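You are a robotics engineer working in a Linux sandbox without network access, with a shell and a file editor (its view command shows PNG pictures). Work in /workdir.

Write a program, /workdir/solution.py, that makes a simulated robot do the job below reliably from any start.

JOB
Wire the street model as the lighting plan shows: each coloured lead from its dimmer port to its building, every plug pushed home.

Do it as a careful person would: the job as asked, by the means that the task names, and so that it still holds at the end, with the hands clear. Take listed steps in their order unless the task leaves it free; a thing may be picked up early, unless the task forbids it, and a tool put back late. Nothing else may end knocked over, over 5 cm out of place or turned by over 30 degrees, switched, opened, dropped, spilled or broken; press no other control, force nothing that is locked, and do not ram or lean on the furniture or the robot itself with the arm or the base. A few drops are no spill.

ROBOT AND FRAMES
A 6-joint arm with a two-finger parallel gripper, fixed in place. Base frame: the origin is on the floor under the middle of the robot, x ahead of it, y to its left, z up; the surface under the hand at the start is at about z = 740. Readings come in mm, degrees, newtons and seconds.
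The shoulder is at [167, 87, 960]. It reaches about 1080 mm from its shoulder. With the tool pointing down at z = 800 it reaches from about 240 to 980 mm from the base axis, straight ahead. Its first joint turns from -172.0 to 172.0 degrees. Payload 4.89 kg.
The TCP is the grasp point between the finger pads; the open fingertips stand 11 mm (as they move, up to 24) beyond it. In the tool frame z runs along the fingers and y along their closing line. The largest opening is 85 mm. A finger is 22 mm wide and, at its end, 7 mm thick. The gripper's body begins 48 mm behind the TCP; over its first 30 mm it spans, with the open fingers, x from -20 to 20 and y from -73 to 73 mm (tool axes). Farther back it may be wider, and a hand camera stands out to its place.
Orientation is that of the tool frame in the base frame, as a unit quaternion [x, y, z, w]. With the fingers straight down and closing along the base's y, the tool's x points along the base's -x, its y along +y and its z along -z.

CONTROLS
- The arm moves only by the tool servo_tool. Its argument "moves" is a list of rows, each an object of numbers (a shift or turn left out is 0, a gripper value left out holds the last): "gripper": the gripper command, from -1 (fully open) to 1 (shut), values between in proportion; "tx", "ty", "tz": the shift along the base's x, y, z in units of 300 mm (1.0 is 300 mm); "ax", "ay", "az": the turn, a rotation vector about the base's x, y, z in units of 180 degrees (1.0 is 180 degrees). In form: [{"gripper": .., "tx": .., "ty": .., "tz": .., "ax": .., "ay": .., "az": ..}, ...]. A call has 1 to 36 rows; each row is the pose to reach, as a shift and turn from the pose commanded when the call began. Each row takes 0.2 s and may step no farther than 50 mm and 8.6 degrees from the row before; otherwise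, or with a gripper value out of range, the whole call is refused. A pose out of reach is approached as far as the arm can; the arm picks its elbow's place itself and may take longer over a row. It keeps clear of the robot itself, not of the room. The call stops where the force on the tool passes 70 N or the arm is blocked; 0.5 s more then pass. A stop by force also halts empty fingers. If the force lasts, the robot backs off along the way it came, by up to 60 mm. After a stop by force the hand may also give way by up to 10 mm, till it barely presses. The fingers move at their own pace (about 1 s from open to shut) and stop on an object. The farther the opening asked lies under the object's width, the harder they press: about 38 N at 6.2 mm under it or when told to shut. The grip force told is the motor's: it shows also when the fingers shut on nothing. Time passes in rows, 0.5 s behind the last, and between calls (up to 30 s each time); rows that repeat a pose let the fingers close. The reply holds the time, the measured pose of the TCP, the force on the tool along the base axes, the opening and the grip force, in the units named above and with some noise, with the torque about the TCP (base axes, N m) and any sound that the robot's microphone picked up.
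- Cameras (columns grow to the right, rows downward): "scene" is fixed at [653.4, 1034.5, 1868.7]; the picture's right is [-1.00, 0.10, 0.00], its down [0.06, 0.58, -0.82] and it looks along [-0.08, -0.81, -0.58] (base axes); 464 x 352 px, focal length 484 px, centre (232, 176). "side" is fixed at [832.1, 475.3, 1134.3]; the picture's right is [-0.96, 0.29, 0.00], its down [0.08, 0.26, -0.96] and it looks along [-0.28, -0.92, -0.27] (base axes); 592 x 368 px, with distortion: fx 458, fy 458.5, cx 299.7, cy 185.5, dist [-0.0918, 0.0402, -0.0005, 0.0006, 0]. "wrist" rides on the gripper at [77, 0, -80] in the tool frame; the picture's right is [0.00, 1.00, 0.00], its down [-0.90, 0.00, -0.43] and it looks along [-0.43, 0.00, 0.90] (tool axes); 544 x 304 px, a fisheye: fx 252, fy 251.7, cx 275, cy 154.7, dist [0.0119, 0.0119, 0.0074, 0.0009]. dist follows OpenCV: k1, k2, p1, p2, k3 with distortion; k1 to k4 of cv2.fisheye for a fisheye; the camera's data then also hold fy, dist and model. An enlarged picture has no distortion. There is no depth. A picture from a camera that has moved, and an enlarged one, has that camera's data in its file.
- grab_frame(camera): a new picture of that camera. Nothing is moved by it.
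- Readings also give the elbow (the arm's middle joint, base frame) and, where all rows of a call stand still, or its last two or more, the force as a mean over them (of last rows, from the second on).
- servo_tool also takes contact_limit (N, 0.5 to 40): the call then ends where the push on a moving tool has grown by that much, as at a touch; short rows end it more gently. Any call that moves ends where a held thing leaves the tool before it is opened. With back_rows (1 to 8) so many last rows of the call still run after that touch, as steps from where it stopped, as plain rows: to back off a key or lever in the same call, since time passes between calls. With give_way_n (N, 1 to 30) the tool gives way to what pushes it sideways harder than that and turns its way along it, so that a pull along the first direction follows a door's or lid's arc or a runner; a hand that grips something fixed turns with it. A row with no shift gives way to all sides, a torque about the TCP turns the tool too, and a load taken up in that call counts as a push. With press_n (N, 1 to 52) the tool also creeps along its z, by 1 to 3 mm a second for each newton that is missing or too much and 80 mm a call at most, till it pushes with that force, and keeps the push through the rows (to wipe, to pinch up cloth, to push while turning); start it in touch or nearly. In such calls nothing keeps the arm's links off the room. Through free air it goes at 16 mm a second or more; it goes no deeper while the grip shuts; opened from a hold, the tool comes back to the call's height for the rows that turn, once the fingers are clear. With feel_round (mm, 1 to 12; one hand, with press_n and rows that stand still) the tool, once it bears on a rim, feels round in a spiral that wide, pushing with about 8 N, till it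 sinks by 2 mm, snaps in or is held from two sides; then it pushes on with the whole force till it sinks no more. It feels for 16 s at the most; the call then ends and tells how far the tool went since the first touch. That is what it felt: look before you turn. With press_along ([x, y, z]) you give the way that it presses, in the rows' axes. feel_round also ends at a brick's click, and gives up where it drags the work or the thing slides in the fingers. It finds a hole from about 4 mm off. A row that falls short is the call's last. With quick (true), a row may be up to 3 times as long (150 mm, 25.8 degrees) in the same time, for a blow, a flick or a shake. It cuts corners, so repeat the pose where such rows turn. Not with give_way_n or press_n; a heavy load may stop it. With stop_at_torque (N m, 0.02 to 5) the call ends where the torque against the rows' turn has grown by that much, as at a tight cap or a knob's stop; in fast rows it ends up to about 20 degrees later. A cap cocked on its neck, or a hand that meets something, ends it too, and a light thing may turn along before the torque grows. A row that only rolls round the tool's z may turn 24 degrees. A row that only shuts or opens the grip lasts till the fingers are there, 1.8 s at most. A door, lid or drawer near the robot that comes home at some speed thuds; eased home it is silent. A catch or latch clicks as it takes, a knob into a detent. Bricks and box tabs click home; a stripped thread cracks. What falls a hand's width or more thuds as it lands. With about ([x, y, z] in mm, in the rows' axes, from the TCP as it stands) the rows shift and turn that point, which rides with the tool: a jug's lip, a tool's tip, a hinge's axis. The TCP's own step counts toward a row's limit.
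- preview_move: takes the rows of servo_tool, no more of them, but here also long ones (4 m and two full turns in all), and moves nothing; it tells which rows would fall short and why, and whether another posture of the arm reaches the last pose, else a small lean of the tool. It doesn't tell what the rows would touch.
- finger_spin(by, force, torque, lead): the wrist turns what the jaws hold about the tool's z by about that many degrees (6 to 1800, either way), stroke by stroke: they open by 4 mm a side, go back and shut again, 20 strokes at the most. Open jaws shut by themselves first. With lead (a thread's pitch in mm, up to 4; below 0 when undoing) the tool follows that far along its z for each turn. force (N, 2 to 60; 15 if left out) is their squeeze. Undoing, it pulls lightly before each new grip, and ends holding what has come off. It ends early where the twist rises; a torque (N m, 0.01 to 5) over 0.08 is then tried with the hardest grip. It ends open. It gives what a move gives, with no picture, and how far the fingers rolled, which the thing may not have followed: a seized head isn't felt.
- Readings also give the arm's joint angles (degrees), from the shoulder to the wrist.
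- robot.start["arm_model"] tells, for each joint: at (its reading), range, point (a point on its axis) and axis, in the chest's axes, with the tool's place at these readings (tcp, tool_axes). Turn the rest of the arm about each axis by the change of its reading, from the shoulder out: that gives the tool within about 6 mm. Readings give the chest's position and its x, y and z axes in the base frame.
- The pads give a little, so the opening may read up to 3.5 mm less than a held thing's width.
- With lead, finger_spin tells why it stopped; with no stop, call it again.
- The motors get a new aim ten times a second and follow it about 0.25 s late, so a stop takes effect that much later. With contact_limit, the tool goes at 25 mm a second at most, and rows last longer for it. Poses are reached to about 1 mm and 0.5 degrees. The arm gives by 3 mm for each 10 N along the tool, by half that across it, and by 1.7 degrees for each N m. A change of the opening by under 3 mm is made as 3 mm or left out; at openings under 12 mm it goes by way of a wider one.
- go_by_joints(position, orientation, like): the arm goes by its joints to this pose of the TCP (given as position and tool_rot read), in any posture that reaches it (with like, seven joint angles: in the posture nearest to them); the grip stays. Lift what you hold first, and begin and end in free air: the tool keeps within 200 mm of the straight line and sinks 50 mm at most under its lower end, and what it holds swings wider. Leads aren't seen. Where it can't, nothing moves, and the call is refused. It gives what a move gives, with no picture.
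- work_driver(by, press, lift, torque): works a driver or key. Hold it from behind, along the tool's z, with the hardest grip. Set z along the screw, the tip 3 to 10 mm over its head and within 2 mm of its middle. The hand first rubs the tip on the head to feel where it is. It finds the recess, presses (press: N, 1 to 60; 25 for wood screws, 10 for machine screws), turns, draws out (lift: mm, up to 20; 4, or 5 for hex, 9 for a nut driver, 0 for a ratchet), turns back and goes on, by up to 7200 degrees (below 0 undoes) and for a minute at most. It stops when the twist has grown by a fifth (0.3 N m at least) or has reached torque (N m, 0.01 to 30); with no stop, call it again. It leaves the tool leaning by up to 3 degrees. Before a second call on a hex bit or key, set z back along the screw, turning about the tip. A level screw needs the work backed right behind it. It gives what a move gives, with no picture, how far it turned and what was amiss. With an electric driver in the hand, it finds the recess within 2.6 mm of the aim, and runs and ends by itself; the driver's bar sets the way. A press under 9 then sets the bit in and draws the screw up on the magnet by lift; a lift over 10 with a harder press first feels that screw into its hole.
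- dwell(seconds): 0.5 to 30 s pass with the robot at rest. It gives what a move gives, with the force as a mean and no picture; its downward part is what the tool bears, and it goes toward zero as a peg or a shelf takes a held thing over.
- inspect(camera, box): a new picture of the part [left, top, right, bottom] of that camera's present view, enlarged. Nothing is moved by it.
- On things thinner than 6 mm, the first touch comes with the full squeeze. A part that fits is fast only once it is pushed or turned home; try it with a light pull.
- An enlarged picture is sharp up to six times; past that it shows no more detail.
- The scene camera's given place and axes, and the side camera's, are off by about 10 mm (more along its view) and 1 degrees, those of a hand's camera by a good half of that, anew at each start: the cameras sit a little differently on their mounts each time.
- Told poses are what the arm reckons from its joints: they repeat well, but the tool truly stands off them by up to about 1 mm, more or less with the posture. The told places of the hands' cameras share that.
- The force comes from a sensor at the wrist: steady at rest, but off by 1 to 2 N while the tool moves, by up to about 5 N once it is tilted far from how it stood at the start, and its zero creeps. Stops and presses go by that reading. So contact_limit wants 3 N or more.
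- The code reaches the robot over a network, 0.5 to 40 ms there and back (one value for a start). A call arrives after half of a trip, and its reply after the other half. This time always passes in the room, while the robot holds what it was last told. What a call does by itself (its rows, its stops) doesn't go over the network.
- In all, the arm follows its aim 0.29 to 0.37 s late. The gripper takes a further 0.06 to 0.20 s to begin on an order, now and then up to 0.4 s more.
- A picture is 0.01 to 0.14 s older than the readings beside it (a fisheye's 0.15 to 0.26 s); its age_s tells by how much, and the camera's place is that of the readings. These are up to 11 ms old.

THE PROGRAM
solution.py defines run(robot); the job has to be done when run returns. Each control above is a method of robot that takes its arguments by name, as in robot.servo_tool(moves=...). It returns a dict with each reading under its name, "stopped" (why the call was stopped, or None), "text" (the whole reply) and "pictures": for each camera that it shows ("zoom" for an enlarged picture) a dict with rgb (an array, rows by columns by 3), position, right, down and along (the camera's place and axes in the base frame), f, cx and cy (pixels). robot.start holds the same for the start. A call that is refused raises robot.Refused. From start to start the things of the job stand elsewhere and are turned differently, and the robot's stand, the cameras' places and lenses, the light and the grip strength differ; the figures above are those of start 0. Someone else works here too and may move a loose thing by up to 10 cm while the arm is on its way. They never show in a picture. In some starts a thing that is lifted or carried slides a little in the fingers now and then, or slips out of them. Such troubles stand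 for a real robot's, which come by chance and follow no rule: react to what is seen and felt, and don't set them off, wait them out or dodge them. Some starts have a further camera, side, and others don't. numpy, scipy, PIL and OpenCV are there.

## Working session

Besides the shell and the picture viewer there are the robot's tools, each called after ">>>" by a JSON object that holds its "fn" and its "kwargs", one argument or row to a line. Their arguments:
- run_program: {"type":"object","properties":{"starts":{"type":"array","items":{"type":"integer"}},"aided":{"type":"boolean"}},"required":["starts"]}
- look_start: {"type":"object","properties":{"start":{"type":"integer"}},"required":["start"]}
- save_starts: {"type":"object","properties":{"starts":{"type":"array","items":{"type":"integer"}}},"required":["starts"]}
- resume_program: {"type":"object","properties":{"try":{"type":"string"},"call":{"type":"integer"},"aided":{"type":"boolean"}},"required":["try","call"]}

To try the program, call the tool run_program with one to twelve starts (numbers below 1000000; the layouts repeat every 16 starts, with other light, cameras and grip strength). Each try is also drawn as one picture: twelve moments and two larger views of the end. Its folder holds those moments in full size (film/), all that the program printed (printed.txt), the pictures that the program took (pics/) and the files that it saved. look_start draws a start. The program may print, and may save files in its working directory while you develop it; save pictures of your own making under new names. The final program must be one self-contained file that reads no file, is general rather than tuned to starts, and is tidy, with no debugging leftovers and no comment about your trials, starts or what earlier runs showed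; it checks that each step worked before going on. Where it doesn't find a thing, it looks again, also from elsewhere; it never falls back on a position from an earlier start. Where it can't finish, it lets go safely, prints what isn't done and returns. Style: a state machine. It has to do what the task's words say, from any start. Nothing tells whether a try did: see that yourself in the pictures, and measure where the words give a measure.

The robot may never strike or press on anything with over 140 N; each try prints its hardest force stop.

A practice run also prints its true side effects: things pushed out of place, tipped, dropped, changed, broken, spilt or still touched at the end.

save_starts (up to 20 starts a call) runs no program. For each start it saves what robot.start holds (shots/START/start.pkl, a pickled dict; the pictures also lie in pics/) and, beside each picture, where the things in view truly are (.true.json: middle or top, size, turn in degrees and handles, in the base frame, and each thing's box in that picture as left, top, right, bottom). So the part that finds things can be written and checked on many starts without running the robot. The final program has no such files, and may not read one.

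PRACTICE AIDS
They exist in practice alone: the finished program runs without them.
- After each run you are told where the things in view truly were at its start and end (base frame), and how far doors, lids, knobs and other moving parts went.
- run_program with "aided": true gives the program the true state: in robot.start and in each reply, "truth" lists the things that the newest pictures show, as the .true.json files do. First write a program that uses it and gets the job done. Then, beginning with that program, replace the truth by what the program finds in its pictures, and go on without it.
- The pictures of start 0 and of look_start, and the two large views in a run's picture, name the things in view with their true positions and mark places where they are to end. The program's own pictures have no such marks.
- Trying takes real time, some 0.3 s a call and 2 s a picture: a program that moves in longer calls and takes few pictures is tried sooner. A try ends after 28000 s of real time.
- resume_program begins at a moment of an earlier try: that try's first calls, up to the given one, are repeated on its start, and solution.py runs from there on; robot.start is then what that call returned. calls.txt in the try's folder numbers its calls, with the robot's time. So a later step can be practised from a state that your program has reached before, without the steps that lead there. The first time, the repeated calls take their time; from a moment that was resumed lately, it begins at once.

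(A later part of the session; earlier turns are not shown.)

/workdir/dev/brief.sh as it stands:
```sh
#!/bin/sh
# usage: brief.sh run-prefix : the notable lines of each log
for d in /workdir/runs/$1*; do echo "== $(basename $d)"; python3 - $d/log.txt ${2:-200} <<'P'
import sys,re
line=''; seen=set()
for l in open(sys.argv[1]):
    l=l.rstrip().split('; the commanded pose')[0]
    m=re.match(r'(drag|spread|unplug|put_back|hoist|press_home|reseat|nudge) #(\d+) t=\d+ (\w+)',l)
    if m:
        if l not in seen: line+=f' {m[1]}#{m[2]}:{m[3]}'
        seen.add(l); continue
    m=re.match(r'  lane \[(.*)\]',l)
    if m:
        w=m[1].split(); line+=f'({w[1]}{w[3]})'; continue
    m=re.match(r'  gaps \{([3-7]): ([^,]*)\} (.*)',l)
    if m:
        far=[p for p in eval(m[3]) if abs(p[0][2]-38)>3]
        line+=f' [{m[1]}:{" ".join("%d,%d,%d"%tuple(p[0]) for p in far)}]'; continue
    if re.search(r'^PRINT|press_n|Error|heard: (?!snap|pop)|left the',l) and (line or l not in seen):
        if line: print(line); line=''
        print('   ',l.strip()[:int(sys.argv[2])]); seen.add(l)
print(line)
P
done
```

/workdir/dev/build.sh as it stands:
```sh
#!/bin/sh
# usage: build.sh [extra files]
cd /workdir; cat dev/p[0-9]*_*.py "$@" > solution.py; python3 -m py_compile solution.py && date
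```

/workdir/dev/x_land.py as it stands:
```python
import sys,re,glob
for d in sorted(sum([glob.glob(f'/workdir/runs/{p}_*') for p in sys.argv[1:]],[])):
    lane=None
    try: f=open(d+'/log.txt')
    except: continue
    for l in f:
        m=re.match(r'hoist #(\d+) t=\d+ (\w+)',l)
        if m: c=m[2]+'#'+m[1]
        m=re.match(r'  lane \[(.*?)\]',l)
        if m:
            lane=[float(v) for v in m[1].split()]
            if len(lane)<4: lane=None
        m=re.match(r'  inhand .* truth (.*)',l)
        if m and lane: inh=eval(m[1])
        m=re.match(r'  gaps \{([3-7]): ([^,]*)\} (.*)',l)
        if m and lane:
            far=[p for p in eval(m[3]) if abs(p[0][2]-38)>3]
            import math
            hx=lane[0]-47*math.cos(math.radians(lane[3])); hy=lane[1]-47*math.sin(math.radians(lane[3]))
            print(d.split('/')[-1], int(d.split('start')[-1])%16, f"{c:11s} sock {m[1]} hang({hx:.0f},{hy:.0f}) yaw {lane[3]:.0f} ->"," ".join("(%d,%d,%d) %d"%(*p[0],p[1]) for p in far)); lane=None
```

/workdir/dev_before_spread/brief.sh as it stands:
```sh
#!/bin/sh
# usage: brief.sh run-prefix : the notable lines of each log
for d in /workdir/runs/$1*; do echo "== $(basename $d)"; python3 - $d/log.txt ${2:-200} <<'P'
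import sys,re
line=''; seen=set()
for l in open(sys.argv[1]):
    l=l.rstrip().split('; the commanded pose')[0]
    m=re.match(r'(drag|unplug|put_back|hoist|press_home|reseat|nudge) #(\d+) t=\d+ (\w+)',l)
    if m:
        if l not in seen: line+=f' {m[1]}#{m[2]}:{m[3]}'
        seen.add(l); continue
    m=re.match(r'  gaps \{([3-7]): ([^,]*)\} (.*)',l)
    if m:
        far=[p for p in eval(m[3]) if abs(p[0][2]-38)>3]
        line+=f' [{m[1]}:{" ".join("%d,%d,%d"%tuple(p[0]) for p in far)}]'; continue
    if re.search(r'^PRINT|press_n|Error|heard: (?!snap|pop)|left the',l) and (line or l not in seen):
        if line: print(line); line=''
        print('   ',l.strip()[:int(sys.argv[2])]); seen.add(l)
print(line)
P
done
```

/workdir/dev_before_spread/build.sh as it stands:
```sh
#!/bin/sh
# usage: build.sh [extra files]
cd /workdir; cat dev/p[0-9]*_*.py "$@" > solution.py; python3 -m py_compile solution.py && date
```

>>> {"fn": "run_program", "kwargs": {
  "starts": [176,184,186,189,191,179,177,178,181,182,185,187],
  "aided": true
}}

```text
start 176: the program ran to its end; ended at 840 s after 439 calls; force stops 0; side effects: none; picture: runs/037_start176/film.png
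truly, at the start (base frame, mm): red model lead middle [199.0, -564.0, 743.0]; red plug middle [282.0, -662.0, 747.0], turned -149.0 degrees; red plug middle [245.0, -685.0, 747.0], turned -149.0 degrees; blue model lead middle [748.0, -223.0, 744.0]; blue plug middle [803.0, -291.0, 747.0], turned -105.0 degrees; blue plug middle [791.0, -334.0, 747.0], turned -105.0 degrees; yellow model lead middle [328.0, -574.0, 743.0]; yellow plug middle [404.0, -681.0, 747.0], turned -158.0 degrees; yellow plug middle [363.0, -697.0, 747.0], turned -158.0 degrees; green model lead middle [804.0, -213.0, 743.0]; green plug middle [911.0, -285.0, 747.0], turned -134.0 degrees; green plug middle [881.0, -317.0, 747.0], turned -134.0 degrees; white model lead middle [64.0, -735.0, 743.0]; white plug middle [189.0, -768.0, 747.0], turned -115.0 degrees; white plug middle [170.0, -808.0, 747.0], turned -115.0 degrees
truly, at the end (base frame, mm): red model lead middle [482.0, -214.0, 755.0]; red plug middle [528.0, -327.0, 778.0], turned -135.0 degrees; red plug middle [608.0, -247.0, 778.0], turned -135.0 degrees; blue model lead middle [425.0, -323.0, 761.0]; blue plug middle [502.0, -352.0, 778.0], turned -135.0 degrees; blue plug middle [387.0, -468.0, 778.0], turned -135.0 degrees; yellow model lead middle [482.0, -218.0, 754.0]; yellow plug middle [649.0, -206.0, 778.0], turned -135.0 degrees; yellow plug middle [477.0, -378.0, 777.0], turned -136.0 degrees; green model lead middle [332.0, -369.0, 756.0]; green plug middle [346.0, -509.0, 778.0], turned -136.0 degrees; green plug middle [452.0, -404.0, 778.0], turned -135.0 degrees; white model lead middle [425.0, -284.0, 769.0]; white plug middle [426.0, -429.0, 778.0], turned -135.0 degrees; white plug middle [567.0,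 -288.0, 778.0], turned -135.0 degrees; lighting plan middle [718.0, -621.0, 872.0], turned -143.0 degrees
filled 10 {'blue': 1} cpu 48

start 184: the program ran to its end; ended at 818 s after 437 calls; force stops 0; side effects: none; picture: runs/037_start184/film.png
truly, at the start (base frame, mm): red model lead middle [450.0, -719.0, 743.0]; red plug middle [528.0, -822.0, 747.0], turned -152.0 degrees; red plug middle [489.0, -843.0, 747.0], turned -153.0 degrees; blue model lead middle [811.0, -161.0, 743.0]; blue plug middle [894.0, -259.0, 747.0], turned -150.0 degrees; blue plug middle [856.0, -281.0, 747.0], turned -150.0 degrees; yellow model lead middle [479.0, -669.0, 744.0]; yellow plug middle [595.0, -658.0, 747.0], turned -143.0 degrees; yellow plug middle [566.0, -697.0, 747.0], turned -147.0 degrees; green model lead middle [907.0, -233.0, 743.0]; green plug middle [969.0, -331.0, 747.0], turned -136.0 degrees; green plug middle [937.0, -361.0, 747.0], turned -136.0 degrees; white model lead middle [199.0, -659.0, 743.0]; white plug middle [295.0, -746.0, 747.0], turned -142.0 degrees; white plug middle [260.0, -773.0, 747.0], turned -142.0 degrees
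truly, at the end (base frame, mm): red model lead middle [572.0, -316.0, 767.0]; red plug middle [634.0, -362.0, 778.0], turned -135.0 degrees; red plug middle [713.0, -283.0, 778.0], turned -133.0 degrees; blue model lead middle [492.0, -365.0, 763.0]; blue plug middle [494.0, -503.0, 778.0], turned -136.0 degrees; blue plug middle [609.0, -388.0, 778.0], turned -135.0 degrees; yellow model lead middle [593.0, -310.0, 759.0]; yellow plug middle [755.0, -241.0, 779.0], turned -136.0 degrees; yellow plug middle [583.0, -413.0, 778.0], turned -135.0 degrees; green model lead middle [480.0, -399.0, 768.0]; green plug middle [453.0, -544.0, 778.0], turned -136.0 degrees; green plug middle [558.0, -439.0, 777.0], turned -134.0 degrees; white model lead middle [522.0, -324.0, 765.0]; white plug middle [532.0, -464.0, 778.0], turned -135.0 degrees; white plug middle [673.0, -324.0, 778.0], turned -135.0 degrees; lighting plan middle [854.0, -651.0, 872.0], turned -125.0 degrees
filled 10 {'yellow': 1} cpu 49

start 186: the program ran to its end; ended at 781 s after 435 calls; force stops 0; side effects: none; picture: runs/037_start186/film.png
truly, at the start (base frame, mm): red model lead middle [487.0, -656.0, 743.0]; red plug middle [602.0, -702.0, 747.0], turned -161.0 degrees; red plug middle [561.0, -716.0, 747.0], turned -161.0 degrees; blue model lead middle [779.0, -78.0, 743.0]; blue plug middle [879.0, -158.0, 747.0], turned -136.0 degrees; blue plug middle [850.0, -185.0, 747.0], turned -139.0 degrees; yellow model lead middle [327.0, -542.0, 743.0]; yellow plug middle [450.0, -580.0, 747.0], turned -117.0 degrees; yellow plug middle [430.0, -619.0, 747.0], turned -117.0 degrees; green model lead middle [887.0, -69.0, 743.0]; green plug middle [999.0, -136.0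, 747.0], turned -125.0 degrees; green plug middle [972.0, -164.0, 747.0], turned -128.0 degrees; white model lead middle [264.0, -736.0, 743.0]; white plug middle [389.0, -766.0, 747.0], turned -113.0 degrees; white plug middle [372.0, -806.0, 747.0], turned -113.0 degrees
truly, at the end (base frame, mm): red model lead middle [595.0, -174.0, 755.0]; red plug middle [634.0, -292.0, 778.0], turned -135.0 degrees; red plug middle [714.0, -212.0, 778.0], turned -135.0 degrees; blue model lead middle [471.0, -309.0, 758.0]; blue plug middle [494.0, -432.0, 778.0], turned -135.0 degrees; blue plug middle [609.0, -317.0, 778.0], turned -135.0 degrees; yellow model lead middle [595.0, -188.0, 768.0]; yellow plug middle [583.0, -343.0, 778.0], turned -135.0 degrees; yellow plug middle [755.0, -171.0, 778.0], turned -135.0 degrees; green model lead middle [437.0, -333.0, 757.0]; green plug middle [453.0, -473.0, 778.0], turned -136.0 degrees; green plug middle [558.0, -368.0, 778.0], turned -135.0 degrees; white model lead middle [532.0, -253.0, 760.0]; white plug middle [532.0, -394.0, 778.0], turned -135.0 degrees; white plug middle [673.0, -253.0, 778.0], turned -135.0 degrees; lighting plan middle [867.0, -552.0, 872.0], turned -119.0 degrees
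filled 10 {} cpu 49

start 189: the program ran to its end; ended at 929 s after 445 calls; force stops 0; side effects: none; picture: runs/037_start189/film.png
truly, at the start (base frame, mm): red model lead middle [368.0, -666.0, 748.0]; red plug middle [459.0, -757.0, 747.0], turned -148.0 degrees; red plug middle [421.0, -780.0, 747.0], turned -148.0 degrees; blue model lead middle [806.0, -118.0, 743.0]; blue plug middle [860.0, -235.0, 747.0], turned -165.0 degrees; blue plug middle [818.0, -246.0, 747.0], turned -165.0 degrees; yellow model lead middle [275.0, -668.0, 743.0]; yellow plug middle [404.0, -666.0, 747.0], turned -99.0 degrees; yellow plug middle [397.0, -710.0, 747.0], turned -99.0 degrees; green model lead middle [792.0, -17.0, 744.0]; green plug middle [900.0, -89.0, 747.0], turned -134.0 degrees; green plug middle [869.0, -120.0, 747.0], turned -134.0 degrees; white model lead middle [204.0, -613.0, 744.0]; white plug middle [275.0, -721.0, 747.0], turned -155.0 degrees; white plug middle [235.0, -739.0, 747.0], turned -156.0 degrees
truly, at the end (base frame, mm): red model lead middle [523.0, -177.0, 755.0]; red plug middle [564.0, -292.0, 778.0], turned -135.0 degrees; red plug middle [643.0, -212.0, 778.0], turned -135.0 degrees; blue model lead middle [408.0, -301.0, 756.0]; blue plug middle [423.0, -432.0, 778.0], turned -136.0 degrees; blue plug middle [538.0, -317.0, 778.0], turned -134.0 degrees; yellow model lead middle [529.0, -199.0, 769.0]; yellow plug middle [684.0, -171.0, 778.0], turned 45.0 degrees; yellow plug middle [513.0, -343.0, 778.0], turned 45.0 degrees; green model lead middle [357.0, -344.0, 755.0]; green plug middle [382.0, -473.0, 778.0], turned -135.0 degrees; green plug middle [487.0, -368.0, 778.0], turned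 -135.0 degrees; white model lead middle [476.0, -243.0, 761.0]; white plug middle [462.0, -394.0, 778.0], turned -135.0 degrees; white plug middle [602.0, -253.0, 778.0], turned -135.0 degrees; lighting plan middle [715.0, -589.0, 872.0], turned -131.0 degrees
filled 10 {'red': 1} cpu 49

start 191: the program ran to its end; ended at 858 s after 454 calls; force stops 0; side effects: none; picture: runs/037_start191/film.png
truly, at the start (base frame, mm): red model lead middle [318.0, -715.0, 744.0]; red plug middle [411.0, -804.0, 747.0], turned -138.0 degrees; red plug middle [377.0, -829.0, 747.0], turned -144.0 degrees; blue model lead middle [813.0, -193.0, 743.0]; blue plug middle [882.0, -301.0, 747.0], turned -157.0 degrees; blue plug middle [842.0, -318.0, 747.0], turned -157.0 degrees; yellow model lead middle [369.0, -692.0, 744.0]; yellow plug middle [487.0, -718.0, 747.0], turned -114.0 degrees; yellow plug middle [481.0, -770.0, 747.0], turned -121.0 degrees; green model lead middle [859.0, -68.0, 743.0]; green plug middle [936.0, -171.0, 747.0], turned -153.0 degrees; green plug middle [897.0, -191.0, 747.0], turned -153.0 degrees; white model lead middle [204.0, -784.0, 743.0]; white plug middle [322.0, -836.0, 747.0], turned -123.0 degrees; white plug middle [298.0, -872.0, 747.0], turned -123.0 degrees
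truly, at the end (base frame, mm): red model lead middle [586.0, -317.0, 767.0]; red plug middle [634.0, -433.0, 778.0], turned -135.0 degrees; red plug middle [714.0, -353.0, 777.0], turned -134.0 degrees; blue model lead middle [475.0, -449.0, 757.0]; blue plug middle [494.0, -574.0, 778.0], turned -136.0 degrees; blue plug middle [608.0, -459.0, 778.0], turned -134.0 degrees; yellow model lead middle [587.0, -333.0, 756.0]; yellow plug middle [583.0, -484.0, 778.0], turned -135.0 degrees; yellow plug middle [755.0, -312.0, 777.0], turned -134.0 degrees; green model lead middle [438.0, -473.0, 757.0]; green plug middle [453.0, -615.0, 778.0], turned -136.0 degrees; green plug middle [558.0, -509.0, 778.0], turned -135.0 degrees; white model lead middle [536.0, -393.0, 759.0]; white plug middle [532.0, -535.0, 778.0], turned -136.0 degrees; white plug middle [673.0, -394.0, 778.0], turned -134.0 degrees; lighting plan middle [792.0, -777.0, 872.0], turned -119.0 degrees
filled 10 {'yellow': 2} cpu 50

start 179: the program ran to its end; ended at 796 s after 420 calls; force stops 0; side effects: none; picture: runs/037_start179/film.png
truly, at the start (base frame, mm): red model lead middle [428.0, -800.0, 745.0]; red plug middle [553.0, -834.0, 747.0], turned -120.0 degrees; red plug middle [531.0, -872.0, 747.0], turned -120.0 degrees; blue model lead middle [831.0, -221.0, 744.0]; blue plug middle [903.0, -327.0, 747.0], turned -156.0 degrees; blue plug middle [863.0, -347.0, 747.0], turned -155.0 degrees; yellow model lead middle [378.0, -608.0, 743.0]; yellow plug middle [442.0, -721.0, 747.0], turned -164.0 degrees; yellow plug middle [400.0, -733.0, 747.0], turned -164.0 degrees; green model lead middle [789.0, -190.0, 744.0]; green plug middle [919.0,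 -188.0, 747.0], turned -100.0 degrees; green plug middle [910.0, -233.0, 747.0], turned -98.0 degrees; white model lead middle [308.0, -790.0, 743.0]; white plug middle [372.0, -902.0, 747.0], turned -160.0 degrees; white plug middle [330.0, -917.0, 747.0], turned -160.0 degrees
truly, at the end (base frame, mm): red model lead middle [553.0, -296.0, 761.0]; red plug middle [679.0, -318.0, 778.0], turned -135.0 degrees; red plug middle [599.0, -398.0, 778.0], turned -135.0 degrees; blue model lead middle [442.0, -406.0, 759.0]; blue plug middle [458.0, -539.0, 778.0], turned -135.0 degrees; blue plug middle [573.0, -423.0, 778.0], turned -135.0 degrees; yellow model lead middle [552.0, -297.0, 765.0]; yellow plug middle [548.0, -449.0, 778.0], turned -135.0 degrees; yellow plug middle [720.0, -277.0, 778.0], turned -134.0 degrees; green model lead middle [383.0, -444.0, 752.0]; green plug middle [522.0, -474.0, 778.0], turned -135.0 degrees; green plug middle [417.0, -579.0, 778.0], turned -135.0 degrees; white model lead middle [502.0, -358.0, 759.0]; white plug middle [497.0, -499.0, 778.0], turned -135.0 degrees; white plug middle [638.0, -359.0, 778.0], turned -135.0 degrees; lighting plan middle [778.0, -697.0, 872.0], turned -124.0 degrees
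filled 10 {} cpu 48

start 177: the program ran to its end; ended at 699 s after 392 calls; force stops 0; side effects: none; picture: runs/037_start177/film.png
truly, at the start (base frame, mm): red model lead middle [387.0, -775.0, 746.0]; red plug middle [516.0, -775.0, 747.0], turned -104.0 degrees; red plug middle [506.0, -818.0, 747.0], turned -104.0 degrees; blue model lead middle [798.0, -137.0, 743.0]; blue plug middle [916.0, -188.0, 747.0], turned -124.0 degrees; blue plug middle [892.0, -225.0, 747.0], turned -124.0 degrees; yellow model lead middle [430.0, -451.0, 743.0]; yellow plug middle [480.0, -570.0, 747.0], turned -167.0 degrees; yellow plug middle [437.0, -580.0, 747.0], turned -167.0 degrees; green model lead middle [936.0, -76.0, 743.0]; green plug middle [1049.0, -139.0, 747.0], turned -129.0 degrees; green plug middle [1021.0, -173.0, 747.0], turned -129.0 degrees; white model lead middle [303.0, -596.0, 743.0]; white plug middle [360.0, -712.0, 747.0], turned -164.0 degrees; white plug middle [318.0, -724.0, 747.0], turned -164.0 degrees
truly, at the end (base frame, mm): red model lead middle [631.0, -211.0, 756.0]; red plug middle [669.0, -327.0, 778.0], turned -135.0 degrees; red plug middle [749.0, -247.0, 778.0], turned -135.0 degrees; blue model lead middle [509.0, -343.0, 758.0]; blue plug middle [529.0, -468.0, 778.0], turned -135.0 degrees; blue plug middle [644.0, -353.0, 778.0], turned -134.0 degrees; yellow model lead middle [641.0, -230.0, 757.0]; yellow plug middle [619.0, -378.0, 778.0], turned -136.0 degrees; yellow plug middle [790.0, -206.0, 777.0], turned -133.0 degrees; green model lead middle [474.0, -367.0, 758.0]; green plug middle [488.0, -509.0, 778.0], turned -136.0 degrees; green plug middle [593.0, -403.0, 778.0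], turned -135.0 degrees; white model lead middle [567.0, -293.0, 759.0]; white plug middle [568.0, -429.0, 778.0], turned -135.0 degrees; white plug middle [708.0, -288.0, 778.0], turned -134.0 degrees; lighting plan middle [864.0, -605.0, 872.0], turned -152.0 degrees
filled 10 {} cpu 47

start 178: the program ran to its end; ended at 686 s after 379 calls; force stops 0; side effects: none; picture: runs/037_start178/film.png
truly, at the start (base frame, mm): red model lead middle [307.0, -497.0, 743.0]; red plug middle [403.0, -584.0, 747.0], turned -142.0 degrees; red plug middle [368.0, -611.0, 747.0], turned -142.0 degrees; blue model lead middle [829.0, 4.0, 743.0]; blue plug middle [882.0, -114.0, 747.0], turned -166.0 degrees; blue plug middle [840.0, -125.0, 747.0], turned -165.0 degrees; yellow model lead middle [438.0, -508.0, 743.0]; yellow plug middle [528.0, -600.0, 747.0], turned -126.0 degrees; green model lead middle [963.0, -61.0, 743.0]; green plug middle [1057.0, -150.0, 747.0], turned -143.0 degrees; green plug middle [1022.0, -176.0, 747.0], turned -143.0 degrees; white model lead middle [227.0, -607.0, 743.0]; white plug middle [346.0, -658.0, 747.0], turned -123.0 degrees; white plug middle [322.0, -695.0, 747.0], turned -123.0 degrees
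truly, at the end (base frame, mm): red model lead middle [586.0, -108.0, 755.0]; red plug middle [634.0, -221.0, 778.0], turned -135.0 degrees; red plug middle [714.0, -141.0, 778.0], turned -135.0 degrees; blue model lead middle [475.0, -236.0, 758.0]; blue plug middle [494.0, -362.0, 778.0], turned -135.0 degrees; blue plug middle [609.0, -247.0, 778.0], turned -134.0 degrees; yellow model lead middle [607.0, -124.0, 759.0]; yellow plug middle [583.0, -272.0, 778.0], turned -135.0 degrees; yellow plug middle [755.0, -100.0, 778.0], turned -135.0 degrees; green model lead middle [440.0, -260.0, 758.0]; green plug middle [453.0, -403.0, 778.0], turned -136.0 degrees; green plug middle [558.0, -297.0, 778.0], turned -135.0 degrees; white model lead middle [532.0, -181.0, 760.0]; white plug middle [532.0, -323.0, 778.0], turned -135.0 degrees; white plug middle [673.0, -182.0, 778.0], turned -135.0 degrees; lighting plan middle [902.0, -460.0, 872.0], turned -119.0 degrees
filled 10 {} cpu 44

start 181: the program ran to its end; ended at 751 s after 412 calls; force stops 0; side effects: none; picture: runs/037_start181/film.png
truly, at the start (base frame, mm): red model lead middle [318.0, -732.0, 743.0]; red plug middle [426.0, -802.0, 747.0], turned -132.0 degrees; red plug middle [397.0, -834.0, 747.0], turned -132.0 degrees; blue model lead middle [691.0, -181.0, 743.0]; blue plug middle [800.0, -238.0, 747.0], turned -116.0 degrees; blue plug middle [781.0, -278.0, 747.0], turned -116.0 degrees; yellow model lead middle [326.0, -560.0, 743.0]; yellow plug middle [424.0, -647.0, 747.0], turned -148.0 degrees; yellow plug middle [387.0, -670.0, 747.0], turned -148.0 degrees; green model lead middle [812.0, -177.0, 743.0]; green plug middle [891.0, -275.0, 747.0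], turned -143.0 degrees; green plug middle [856.0, -301.0, 747.0], turned -143.0 degrees; white model lead middle [158.0, -736.0, 743.0]; white plug middle [279.0, -781.0, 747.0], turned -120.0 degrees; white plug middle [257.0, -819.0, 747.0], turned -120.0 degrees
truly, at the end (base frame, mm): red model lead middle [465.0, -275.0, 771.0]; red plug middle [528.0, -327.0, 778.0], turned -135.0 degrees; red plug middle [608.0, -247.0, 778.0], turned -134.0 degrees; blue model lead middle [393.0, -328.0, 768.0]; blue plug middle [388.0, -467.0, 778.0], turned -136.0 degrees; blue plug middle [503.0, -353.0, 778.0], turned -135.0 degrees; yellow model lead middle [500.0, -229.0, 759.0]; yellow plug middle [477.0, -378.0, 778.0], turned -136.0 degrees; yellow plug middle [649.0, -206.0, 778.0], turned -134.0 degrees; green model lead middle [373.0, -358.0, 774.0]; green plug middle [347.0, -508.0, 778.0], turned -138.0 degrees; green plug middle [452.0, -403.0, 778.0], turned -135.0 degrees; white model lead middle [419.0, -288.0, 763.0]; white plug middle [426.0, -429.0, 778.0], turned -135.0 degrees; white plug middle [567.0, -288.0, 778.0], turned -135.0 degrees; lighting plan middle [710.0, -678.0, 872.0], turned -151.0 degrees
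filled 10 {} cpu 50

start 182: the program ran to its end; ended at 664 s after 374 calls; force stops 0; side effects: none; picture: runs/037_start182/film.png
truly, at the start (base frame, mm): red model lead middle [248.0, -620.0, 743.0]; red plug middle [328.0, -721.0, 747.0], turned -151.0 degrees; red plug middle [290.0, -742.0, 747.0], turned -151.0 degrees; blue model lead middle [786.0, -254.0, 743.0]; blue plug middle [903.0, -306.0, 747.0], turned -123.0 degrees; blue plug middle [879.0, -343.0, 747.0], turned -123.0 degrees; yellow model lead middle [355.0, -676.0, 743.0]; yellow plug middle [462.0, -738.0, 747.0], turned -119.0 degrees; yellow plug middle [440.0, -777.0, 747.0], turned -119.0 degrees; green model lead middle [814.0, -120.0, 743.0]; green plug middle [940.0, -148.0, 747.0], turned -112.0 degrees; green plug middle [923.0, -189.0, 747.0], turned -112.0 degrees; white model lead middle [306.0, -796.0, 743.0]; white plug middle [379.0, -902.0, 747.0], turned -155.0 degrees; white plug middle [339.0, -921.0, 747.0], turned -155.0 degrees
truly, at the end (base frame, mm): red model lead middle [556.0, -279.0, 755.0]; red plug middle [599.0, -398.0, 778.0], turned -135.0 degrees; red plug middle [678.0, -318.0, 778.0], turned -135.0 degrees; blue model lead middle [436.0, -417.0, 758.0]; blue plug middle [458.0, -538.0, 778.0], turned -136.0 degrees; blue plug middle [573.0, -423.0, 778.0], turned -134.0 degrees; yellow model lead middle [568.0, -303.0, 764.0]; yellow plug middle [548.0, -449.0, 778.0], turned -135.0 degrees; yellow plug middle [720.0, -277.0, 778.0], turned -135.0 degrees; green model lead middle [398.0, -442.0, 757.0]; green plug middle [417.0, -579.0, 778.0], turned -136.0 degrees; green plug middle [522.0, -474.0, 778.0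], turned -135.0 degrees; white model lead middle [496.0, -359.0, 760.0]; white plug middle [497.0, -500.0, 778.0], turned -135.0 degrees; white plug middle [638.0, -359.0, 778.0], turned -135.0 degrees; lighting plan middle [782.0, -639.0, 872.0], turned -129.0 degrees
filled 10 {} cpu 44

start 185: the program ran to its end; ended at 702 s after 395 calls; force stops 0; side effects: none; picture: runs/037_start185/film.png
truly, at the start (base frame, mm): red model lead middle [385.0, -545.0, 744.0]; red plug middle [473.0, -641.0, 747.0], turned -141.0 degrees; red plug middle [436.0, -662.0, 747.0], turned -147.0 degrees; blue model lead middle [938.0, -199.0, 743.0]; blue plug middle [1050.0, -240.0, 747.0], turned -103.0 degrees; blue plug middle [1040.0, -283.0, 747.0], turned -103.0 degrees; yellow model lead middle [449.0, -543.0, 743.0]; yellow plug middle [561.0, -609.0, 747.0], turned -128.0 degrees; green model lead middle [955.0, -49.0, 743.0]; green plug middle [1064.0, -119.0, 747.0], turned -133.0 degrees; green plug middle [1034.0, -152.0, 747.0], turned -133.0 degrees; white model lead middle [413.0, -712.0, 743.0]; white plug middle [510.0, -796.0, 747.0], turned -141.0 degrees; white plug middle [476.0, -824.0, 747.0], turned -141.0 degrees
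truly, at the end (base frame, mm): red model lead middle [665.0, -170.0, 755.0]; red plug middle [705.0, -292.0, 778.0], turned -135.0 degrees; red plug middle [784.0, -211.0, 779.0], turned -136.0 degrees; blue model lead middle [539.0, -313.0, 757.0]; blue plug middle [564.0, -432.0, 778.0], turned -136.0 degrees; blue plug middle [679.0, -317.0, 778.0], turned -134.0 degrees; yellow model lead middle [671.0, -191.0, 768.0]; yellow plug middle [654.0, -343.0, 778.0], turned -135.0 degrees; yellow plug middle [826.0, -171.0, 778.0], turned -135.0 degrees; green model lead middle [505.0, -335.0, 757.0]; green plug middle [523.0, -473.0, 778.0], turned -136.0 degrees; green plug middle [628.0, -368.0, 778.0], turned -135.0 degrees; white model lead middle [603.0, -252.0, 760.0]; white plug middle [603.0, -393.0, 778.0], turned -135.0 degrees; white plug middle [744.0, -253.0, 778.0], turned -135.0 degrees; lighting plan middle [807.0, -666.0, 872.0], turned -146.0 degrees
filled 10 {} cpu 46

start 187: the program ran to its end; ended at 726 s after 398 calls; force stops 0; side effects: none; picture: runs/037_start187/film.png
truly, at the start (base frame, mm): red model lead middle [308.0, -688.0, 743.0]; red plug middle [414.0, -762.0, 747.0], turned -134.0 degrees; red plug middle [383.0, -794.0, 747.0], turned -135.0 degrees; blue model lead middle [680.0, -179.0, 743.0]; blue plug middle [794.0, -213.0, 747.0], turned -100.0 degrees; blue plug middle [786.0, -256.0, 747.0], turned -100.0 degrees; yellow model lead middle [275.0, -573.0, 743.0]; yellow plug middle [377.0, -653.0, 747.0], turned -138.0 degrees; yellow plug middle [348.0, -679.0, 747.0], turned -134.0 degrees; green model lead middle [857.0, -78.0, 743.0]; green plug middle [951.0, -166.0, 747.0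], turned -143.0 degrees; green plug middle [916.0, -193.0, 747.0], turned -143.0 degrees; white model lead middle [90.0, -664.0, 743.0]; white plug middle [186.0, -751.0, 747.0], turned -142.0 degrees; white plug middle [151.0, -778.0, 747.0], turned -142.0 degrees
truly, at the end (base frame, mm): red model lead middle [488.0, -208.0, 755.0]; red plug middle [528.0, -327.0, 778.0], turned -135.0 degrees; red plug middle [608.0, -247.0, 778.0], turned -135.0 degrees; blue model lead middle [368.0, -344.0, 757.0]; blue plug middle [387.0, -468.0, 778.0], turned -135.0 degrees; blue plug middle [502.0, -353.0, 778.0], turned -134.0 degrees; yellow model lead middle [500.0, -230.0, 758.0]; yellow plug middle [477.0, -378.0, 778.0], turned -136.0 degrees; yellow plug middle [649.0, -206.0, 778.0], turned -135.0 degrees; green model lead middle [332.0, -368.0, 757.0]; green plug middle [346.0, -509.0, 778.0], turned -136.0 degrees; green plug middle [452.0, -403.0, 778.0], turned -135.0 degrees; white model lead middle [426.0, -287.0, 760.0]; white plug middle [426.0, -429.0, 778.0], turned -135.0 degrees; white plug middle [567.0, -288.0, 778.0], turned -135.0 degrees; lighting plan middle [801.0, -555.0, 872.0], turned -126.0 degrees
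filled 10 {} cpu 47
```

```bash
cd /workdir; python3 dev/x_land.py 037; sh dev/brief.sh 037 120 | cut -c1-300
```

```text
037_start176 0 blue#61     sock 4 hang(-65,456) yaw 0 -> (-178,56,-268) -103
037_start176 0 blue#99     sock 4 hang(-65,411) yaw -45 -> (-156,379,6) 148
037_start176 0 yellow#264  sock 5 hang(-95,420) yaw 0 -> 
037_start179 3 red#61      sock 3 hang(-95,-348) yaw 0 -> (-125,-311,6) -82
037_start179 3 green#292   sock 6 hang(-65,-411) yaw 45 -> (-38,-292,6) -38
037_start184 8 yellow#210  sock 5 hang(-65,-375) yaw 0 -> (-177,-108,-228) 123
037_start184 8 yellow#249  sock 5 hang(-95,330) yaw -45 -> (-29,200,7) 7
037_start189 13 red#85      sock 3 hang(-95,-218) yaw 45 -> (-130,-242,7) -81
037_start189 13 white#290   sock 7 hang(-95,348) yaw 0 -> (-163,299,7) 91
037_start189 13 yellow#390  sock 5 hang(-65,-420) yaw 0 -> (-91,-348,7) 106
037_start191 15 yellow#253  sock 5 hang(-95,330) yaw -45 -> (-189,56,-285) -139
037_start191 15 yellow#295  sock 5 hang(-95,345) yaw -90 -> (-191,42,-288) -145
037_start191 15 yellow#338  sock 5 hang(-65,-290) yaw 45 -> (-72,-294,11) -46
== 037_start176
 drag#32:blue hoist#61:blue(456.0.) [4:-178,56,-268] unplug#93:blue hoist#99:blue(378.-45.) [4:-156,379,6] drag#161:green [6:-98,282,6] drag#240:yellow hoist#264:yellow(420.0.) [5:] [3:-102,-258,6] [7:-105,-374,6]
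== 037_start177
 drag#32:blue [4:-74,331,7] drag#113:green [6:-129,273,7] drag#192:yellow [5:-108,-260,7] [7:-69,-319,7] drag#318:red [3:-127,-253,7]
== 037_start178
 drag#32:blue [4:-58,338,7] drag#111:green [6:-122,269,7] drag#187:yellow [5:] [3:-105,-243,7] [7:-87,-368,7]
== 037_start179
 drag#32:red hoist#61:red(-348.0.) [3:-125,-311,6] drag#119:white [7:-84,-385,6] drag#203:yellow [5:-66,-295,6] hoist#292:green(-378.45.) [6:-38,-292,6] drag#349:blue [4:-76,340,6]
== 037_start181
 drag#32:blue [4:-62,344,7] drag#112:green [6:-88,288,7] drag#190:yellow [5:-24,-289,7] drag#264:red [3:-100,-265,7] drag#337:white [7:-92,-382,7]
== 037_start182
 drag#32:blue [4:-77,343,7] [6:-136,265,7] drag#169:yellow [5:-71,-284,7] [3:8,-298,8] drag#300:white [7:-55,-354,7]
== 037_start184
 drag#32:blue [4:-61,343,7] drag#111:green [6:-84,295,7] drag#186:yellow hoist#210:yellow(-375.0.) [5:-177,-108,-228] unplug#243:yellow hoist#249:yellow(297.-45.)
    #263 {'press_n': 40.0, 'feel_round': 5.0} [-13.3   0.6  31.9] F [-4.3 -0.3  2.5] gap 13.5 ['the tool went since the firs
 [5:-29,200,7]
    #291 {'press_n': 40.0, 'feel_round': 5.0} [-13.3 244.   34.9] F [-3.9 -0.5  3. ] gap 13.5 ['the tool went since the firs
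 drag#307:red [3:-91,-267,7] [7:-95,-369,7]
== 037_start185
 drag#32:blue [4:-70,380,8] drag#114:green [6:-119,269,8] [3:-60,-296,9] drag#246:yellow [5:-49,-294,8] drag#320:white [7:-83,-381,8]
== 037_start186
 drag#32:red [3:-101,-253,7] drag#119:blue [4:-79,328,7] drag#204:green [6:-110,295,7] drag#285:yellow [5:-49,-288,7] drag#361:white [7:-113,-385,7]
== 037_start187
 drag#32:blue [4:-61,344,7] drag#113:green [6:-140,282,7] drag#189:yellow [5:-75,-287,7] drag#264:red [3:-96,-264,7] [7:-102,-373,7]
== 037_start189
 drag#32:red [3:-48,-210,7] unplug#79:red hoist#85:red(-185.45.) [3:-130,-242,7] [6:-127,269,7] drag#204:blue [4:-76,341,7] hoist#290:white(348.0.) [7:-163,299,7] drag#344:yellow spread#358:yellow hoist#390:yellow(-420.0.) [5:-91,-348,7]
== 037_start191
 drag#32:blue [4:-60,333,7] [6:-131,275,7] [7:-83,-382,7] drag#229:yellow hoist#253:yellow(297.-45.) [5:-189,56,-285] unplug#289:yellow hoist#295:yellow(298.-90.) [5:-191,42,-288] unplug#332:yellow hoist#338:yellow(-257.45.) [5:-72,-294,11] [3:-109,-242,7]
```

```bash
cd /workdir && sh dev/build.sh && awk 'length>110' solution.py | head; python3 -m pyflakes solution.py 2>&1 | head; sed -n 70,420p solution.py
```

```text
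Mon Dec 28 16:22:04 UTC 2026
python3.13: No module named pyflakes

def disc(radius):
    n = 2 * int(round(radius)) + 1
    return cv2.getStructuringElement(cv2.MORPH_ELLIPSE, (n, n))


class Frame:
    """An upright frame, given in the robot's base frame."""

    def __init__(self, origin, yaw):
        self.origin = np.array(origin, float)
        self.yaw = float(yaw)
        self.axes = turn("z", yaw)

    def to_base(self, points):
        return np.asarray(points, float) @ self.axes.T + self.origin

    def from_base(self, points):
        return (np.asarray(points, float) - self.origin) @ self.axes


class Solid:
    """An upright box between two corners, which are given in a frame of its own."""

    def __init__(self, low, high, frame=Frame((0, 0, 0), 0)):
        self.low, self.high, self.frame = np.array(low, float), np.array(high, float), frame

    def corners(self, margin=0.0):
        return self.frame.to_base(list(itertools.product(*zip(self.low - margin, self.high + margin))))

    def distance(self, points):
        local = self.frame.from_base(points)
        return np.linalg.norm(np.maximum(np.maximum(self.low - local, local - self.high), 0), axis=-1)


class View:
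    """A picture with its camera."""

    def __init__(self, data):
        self.rgb = np.ascontiguousarray(data["rgb"])
        self.place = np.array(data["position"], float)
        self.axes = Rotation.from_matrix([data["right"], data["down"], data["along"]]).as_matrix()
        self.focal = np.array([data["f"], data.get("fy", data["f"])], float)
        self.centre = np.array([data["cx"], data["cy"]], float)
        self.fisheye = np.array(data["dist"], float) if data.get("model") == "fisheye" else None
        self.size = np.array(self.rgb.shape[1::-1])

    def corrected(self, mount):
        """The same picture from a camera that sits off its told place by mount (shift, turn)."""
        view = copy.copy(self)
        view.place = self.place + mount[:3] @ self.axes
        view.axes = Rotation.from_rotvec(mount[3:], degrees=True).as_matrix().T @ self.axes
        return view

    def seen_in(self, frame):
        view = copy.copy(self)
        view.place = frame.from_base(self.place)
        view.axes = self.axes @ frame.axes
        return view

    def project(self, points):
        q = (np.asarray(points, float) - self.place) @ self.axes.T
        if self.fisheye is None:
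            flat = q[..., :2] / np.maximum(q[..., 2:], 1e-3)
        else:
            radius = np.hypot(q[..., 0], q[..., 1]) + 1e-9
            angle = np.arctan2(radius, q[..., 2])
            bent = angle * np.polyval([*self.fisheye[::-1], 1.0], angle ** 2)
            flat = q[..., :2] * (bent / radius)[..., None]
        return self.centre + self.focal * flat

    def ray(self, pixels):
        """Directions through pixels of an enlarged (undistorted) picture."""
        flat = (np.asarray(pixels, float) - self.centre) / self.focal
        return unit(np.concatenate([flat, np.ones_like(flat[..., :1])], -1) @ self.axes)

    def shows(self, points, margin=2):
        pixels = self.project(points)
        return np.all((pixels > margin) & (pixels < self.size - margin), axis=-1)

    def sample(self, points, image=None):
        return sample(self.rgb if image is None else image, self.project(points))


def sample(image, pixels):
    pixels = np.clip(pixels - 0.5, -1e4, 1e4).astype(np.float32)
    return cv2.remap(image, pixels[..., 0], pixels[..., 1], cv2.INTER_LINEAR,
                     borderMode=cv2.BORDER_REPLICATE)


def plane(corner, across, down, columns, rows):
    """The points of a grid: picture columns step by across, rows by down."""
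    return (np.asarray(corner, float) + np.arange(columns)[None, :, None] * np.asarray(across)
            + np.arange(rows)[:, None, None] * np.asarray(down))


# ---------------------------------------------------------------- finding the model

def correlation(image, pattern, region):
    """How well pattern fits image at each pixel (-1 to 1), compared over region only."""
    weight = region.astype(np.float32) / region.sum()
    pattern = pattern - (pattern * weight).sum()
    mean = cv2.filter2D(image, -1, weight)
    spread = np.maximum(cv2.filter2D(image * image, -1, weight) - mean * mean, 0) + 60.0
    return (cv2.filter2D(image, -1, pattern * weight)
            / np.sqrt(spread * (pattern * pattern * weight).sum()))


def find_dimmer(view, reach=1100.0, step=4.0):
    """The model's rough frame from a picture taken from above, or None.

    It looks for the dimmer's dark top between the two light streets, with its five numerals.
    """
    count, half, behind_front = int(2 * reach / step), int(140 / step), 30.0
    grid = plane((-reach, -reach, TABLE_Z + DIMMER_TOP), (step, 0, 0), (0, step, 0), count, count)
    top = view.sample(grid, view.rgb.mean(2).astype(np.float32))
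    usable = view.shows(grid, 25) & (unit(grid - view.place)[..., 2] < -0.55)

    def match(yaw):
        local = plane((-half * step, -half * step, 0), (step, 0, 0), (0, step, 0),
                      2 * half + 1, 2 * half + 1) @ turn("z", yaw)
        x, y = local[..., 0] + behind_front, local[..., 1]
        numerals = (abs(x - 19) < 12) & (abs((y + 18) % 36 - 18) < 7) & (abs(y) < 85)
        pattern = np.where(abs(y) > 98, 1.0, 0.8 * numerals).astype(np.float32)
        pattern = cv2.GaussianBlur(pattern, (0, 0), 0.8)
        whole = (x > 2) & (x < np.where(abs(y) < 88, 76, 56)) & (abs(y) < 130)
        strip = (x > 4) & (x < 48) & (abs(y) < 86)
        score = np.minimum(correlation(top, pattern, whole), correlation(top, pattern, strip))
        score *= usable & (grid @ heading(yaw) > 200)
        best = np.unravel_index(np.argmax(score), score.shape)
        return score[best], yaw, grid[best]

    rough = max(map(match, range(-180, 180, 6)), key=lambda m: m[0])[1]
    score, yaw, point = max(map(match, range(rough - 5, rough + 6)), key=lambda m: m[0])
    return Frame(point - behind_front * heading(yaw) - DIMMER_TOP * UP, yaw) if score > 0.62 else None


def socket_places():
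    return np.stack([np.zeros(len(SOCKET_Y)), SOCKET_Y, np.full(len(SOCKET_Y), SOCKET_Z)], 1)


def find_hole(view, guess, span):
    """The middle of a socket's dark hole on the model's front within span of guess, or None."""
    step, half = 0.25, 26
    count = 2 * (half + int(span / step)) + 1
    corner = guess + np.array([0.0, 1.0, 1.0]) * step * (count // 2)
    grid = plane(corner, (0, -step, 0), (0, 0, -step), count, count)
    if not view.shows(guess, 10):
        return None
    grey = view.sample(grid).mean(2).astype(np.float32)
    rows, columns = np.mgrid[-half:half + 1, -half:half + 1]
    radius = np.hypot(rows, columns) * step
    scores = cv2.matchTemplate(grey, (radius > 3.2).astype(np.float32), cv2.TM_CCOEFF_NORMED)
    _, score, _, (left, top) = cv2.minMaxLoc(scores)
    patch = grey[top:top + 2 * half + 1, left:left + 2 * half + 1]
    light, dark = np.median(patch[(radius > 5) & (radius < 6.5)]), np.median(patch[radius < 2])
    if score < 0.85 or dark > 0.6 * light:
        return None
    weight = np.clip((light - patch) / (light - dark) - 0.15, 0, 0.7) * (radius < 5)
    return (grid[top:top + 2 * half + 1, left:left + 2 * half + 1]
            * weight[..., None]).sum((0, 1)) / weight.sum()


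def fit_model(sightings, frame):
    """Fits the model's frame and the camera's mount to (told view, socket, pixel) sightings.

    Returns both, and the median misfit in pixels.
    """
    views = {id(view): view for view, _, _ in sightings}
    sockets = socket_places()

    def misfit(x):
        seen = {key: view.corrected(x[4:]).project(Frame(x[:3], x[3]).to_base(sockets))
                for key, view in views.items()}
        errors = [seen[id(view)][socket] - pixel for view, socket, pixel in sightings]
        prior = np.r_[(x[2] - TABLE_Z) / 10.0, x[4:7] / 20.0, x[7:] / 2.0]
        return np.concatenate(errors + [prior])

    fit = least_squares(misfit, np.r_[frame.origin, frame.yaw, np.zeros(6)], loss="soft_l1",
                        f_scale=0.5)
    errors = np.linalg.norm(fit.fun[:2 * len(sightings)].reshape(-1, 2), axis=1)
    return Frame(fit.x[:3], fit.x[3]), fit.x[4:], float(np.median(errors))


# ---------------------------------------------------------------- colours

# Each colour as a multiple of the table's grey under the same light.
TINTS = {"red": (1.30, 0.42, 0.36), "blue": (0.39, 0.65, 1.19), "yellow": (1.45, 1.19, 0.28),
         "green": (0.42, 0.94, 0.54), "white": (1.68, 1.65, 1.59)}


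def tint(scaled, colour):
    """How much of the colour each pixel holds (about 0 to 1), with grey scaled to 1."""
    pure = np.array(TINTS[colour], np.float32)
    light = scaled.mean(-1)
    hue = scaled - light[..., None]
    strength = np.linalg.norm(hue, axis=-1) + 1e-6
    if colour == "white":
        return np.where(strength < 0.13 * light, (light - 1.0) / (pure.mean() - 1.0), 0.0)
    pure = pure - pure.mean()
    along = hue @ unit(pure)
    return np.where(along > 0.92 * strength, along / np.linalg.norm(pure), 0.0)


def parts(mask, least=1):
    """The connected parts of a mask with at least so many pixels, the largest first."""
    count, labels, stats, _ = cv2.connectedComponentsWithStats(mask.astype(np.uint8))
    areas = stats[:, cv2.CC_STAT_AREA]
    return [labels == k for k in sorted(range(1, count), key=lambda k: -areas[k]) if areas[k] >= least]


def grown(mask, radius):
    return cv2.dilate(mask.astype(np.uint8), disc(radius)) > 0


def depth_in(mask):
    """Each pixel's distance from the mask's outside."""
    return cv2.distanceTransform(mask.astype(np.uint8), cv2.DIST_L2, cv2.DIST_MASK_PRECISE)


def pixels_of(mask):
    return np.argwhere(mask)[:, ::-1] + 0.5


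# ---------------------------------------------------------------- reading the plan

# The card leans back. Places on it are measured to the left of its middle, and up its slope.
CARD_LEAN = math.radians(30.0)
CARD_BOX = ((-10, -210, 0), (180, 210, 264))
BAR_ENDS = np.array([126.0, -37.0])
ROWS_UP = 217.5 - 33.8 * np.arange(5)


def on_card(card, left, up):
    left, up = np.broadcast_arrays(left, up)
    return card.to_base(np.stack([up * math.sin(CARD_LEAN), left, 4.5 + up * math.cos(CARD_LEAN)], -1))


def find_bar(view, colour):
    """The pixels of both ends of the plan's drawing of a lead, the left one first, or None."""
    rgb = view.rgb.astype(np.float32)
    light = rgb.mean(2)
    paper = np.median(rgb[light >= np.percentile(light, 92)], axis=0)
    for bar in parts(tint(1.6 * rgb / paper, colour) > 0.45, 150)[:6]:
        if np.median(light[grown(bar, 6) & ~grown(bar, 3)]) < 0.8 * paper.mean():
            continue
        depth = depth_in(bar)
        blocks = parts(depth > 0.62 * depth.max())
        if len(blocks) == 2:
            ends = np.array([pixels_of(grown(b, 0.6 * depth.max()) & bar).mean(0) for b in blocks])
            if np.linalg.norm(ends[0] - ends[1]) > 8 * depth.max():
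                return ends[np.argsort(-view.ray(ends)[:, 1])]
    return None


def find_card(view):
    """The card's frame and the colours of its rows from the top down, or None.

    The white lead's row is the one that the four coloured drawings leave free.
    """
    bars = {colour: find_bar(view, colour) for colour in COLOURS if colour != "white"}
    if any(bar is None for bar in bars.values()):
        return None
    order = sorted(bars, key=lambda colour: -view.ray(bars[colour].mean(0))[2])
    seen = np.array([bars[colour] for colour in order])

    def fit(white_row):
        up = np.delete(ROWS_UP, white_row)[:, None]
        return least_squares(lambda x: (view.project(on_card(Frame((*x[:2], 0), x[2]), BAR_ENDS, up))
                                        - seen).ravel(), (250.0, 0.0, 0.0))

    fits = [fit(row) for row in range(len(ROWS_UP))]
    white_row = int(np.argmin([f.cost for f in fits]))
    best = fits[white_row]
    if np.abs(best.fun).max() > 0.03 * np.linalg.norm(seen[0, 0] - seen[0, 1]):
        return None
    order.insert(white_row, "white")
    return Frame((*best.x[:2], 0), best.x[2]), order


def word_shape(view, grid):
    """The ink of the word on a grid of points, cut out and scaled to a standard size."""
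    grey = view.sample(grid).mean(2).astype(np.float32)
    light, dark = np.percentile(grey, (75, 3))
    ink = np.clip((light - grey) / max(light - dark, 1.0), 0, 1)
    rows = parts((ink > 0.5).mean(1)[:, None] > 0.08)
    if not rows:
        return np.zeros(24 * 120)
    ink = ink[rows[0][:, 0]]
    columns = np.flatnonzero((ink > 0.5).mean(0) > 0.08)
    shape = cv2.resize(ink[:, columns[0]:columns[-1] + 1], (120, 24), interpolation=cv2.INTER_AREA)
    shape = cv2.GaussianBlur(shape, (0, 0), 1.5)
    return unit((shape - shape.mean()).ravel())


def name_on_model(view, socket):
    return word_shape(view, plane((0, SOCKET_Y[socket] + 27, 64.5), (0, -0.2, 0), (0, 0, -0.2), 270, 85))


def name_on_card(view, card, row):
    return word_shape(view, on_card(card, np.arange(-55, -206, -0.5),
                                    ROWS_UP[row] + np.arange(16, -16, -0.5)[:, None]))


def read_plan(view, names):
    """The card's frame and each colour's (port, building) sockets, or None if it is unclear.

    The words on the card are compared with names, the words over the buildings' sockets.
    """
    found = find_card(view)
    if found is None:
        return None
    card, colours = found
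    words = np.array([name_on_card(view, card, row) for row in range(len(colours))])
    likeness = words @ np.array([names[socket] for socket in BUILDINGS]).T
    rows, columns = linear_sum_assignment(-likeness)
    if likeness[rows, columns].min() < 0.5 or (likeness.argmax(1) != columns).any():
        return None
    return card, {colours[r]: (PORTS[r], BUILDINGS[c]) for r, c in zip(rows, columns)}


# ---------------------------------------------------------------- finding the leads

MAP = plane((340.0, 660.0, 4.0), (0, -1, 0), (-1, 0, 0), 1320, 580).astype(np.float32)


def map_pixels(points):
    return (MAP[0, 0, :2] - np.asarray(points)[..., :2])[..., ::-1] + 0.5


def map_places(mask):
    return MAP[mask].astype(float)


def union(masks):
    return np.any([np.zeros(MAP.shape[:2], bool), *masks], axis=0)


def inside_table(points):
    """How far points lie inside the table's edge."""
    return np.minimum(points[..., :2] - TABLE[0], TABLE[1] - points[..., :2]).min(-1)


@dataclass(frozen=True)
class Plug:
    centre: np.ndarray
    axis: np.ndarray

    def miss(self, origin, rays):
        """By how much each ray passes the body and the boot, and where along the plug."""
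        depths = rays @ (self.centre - origin)
```

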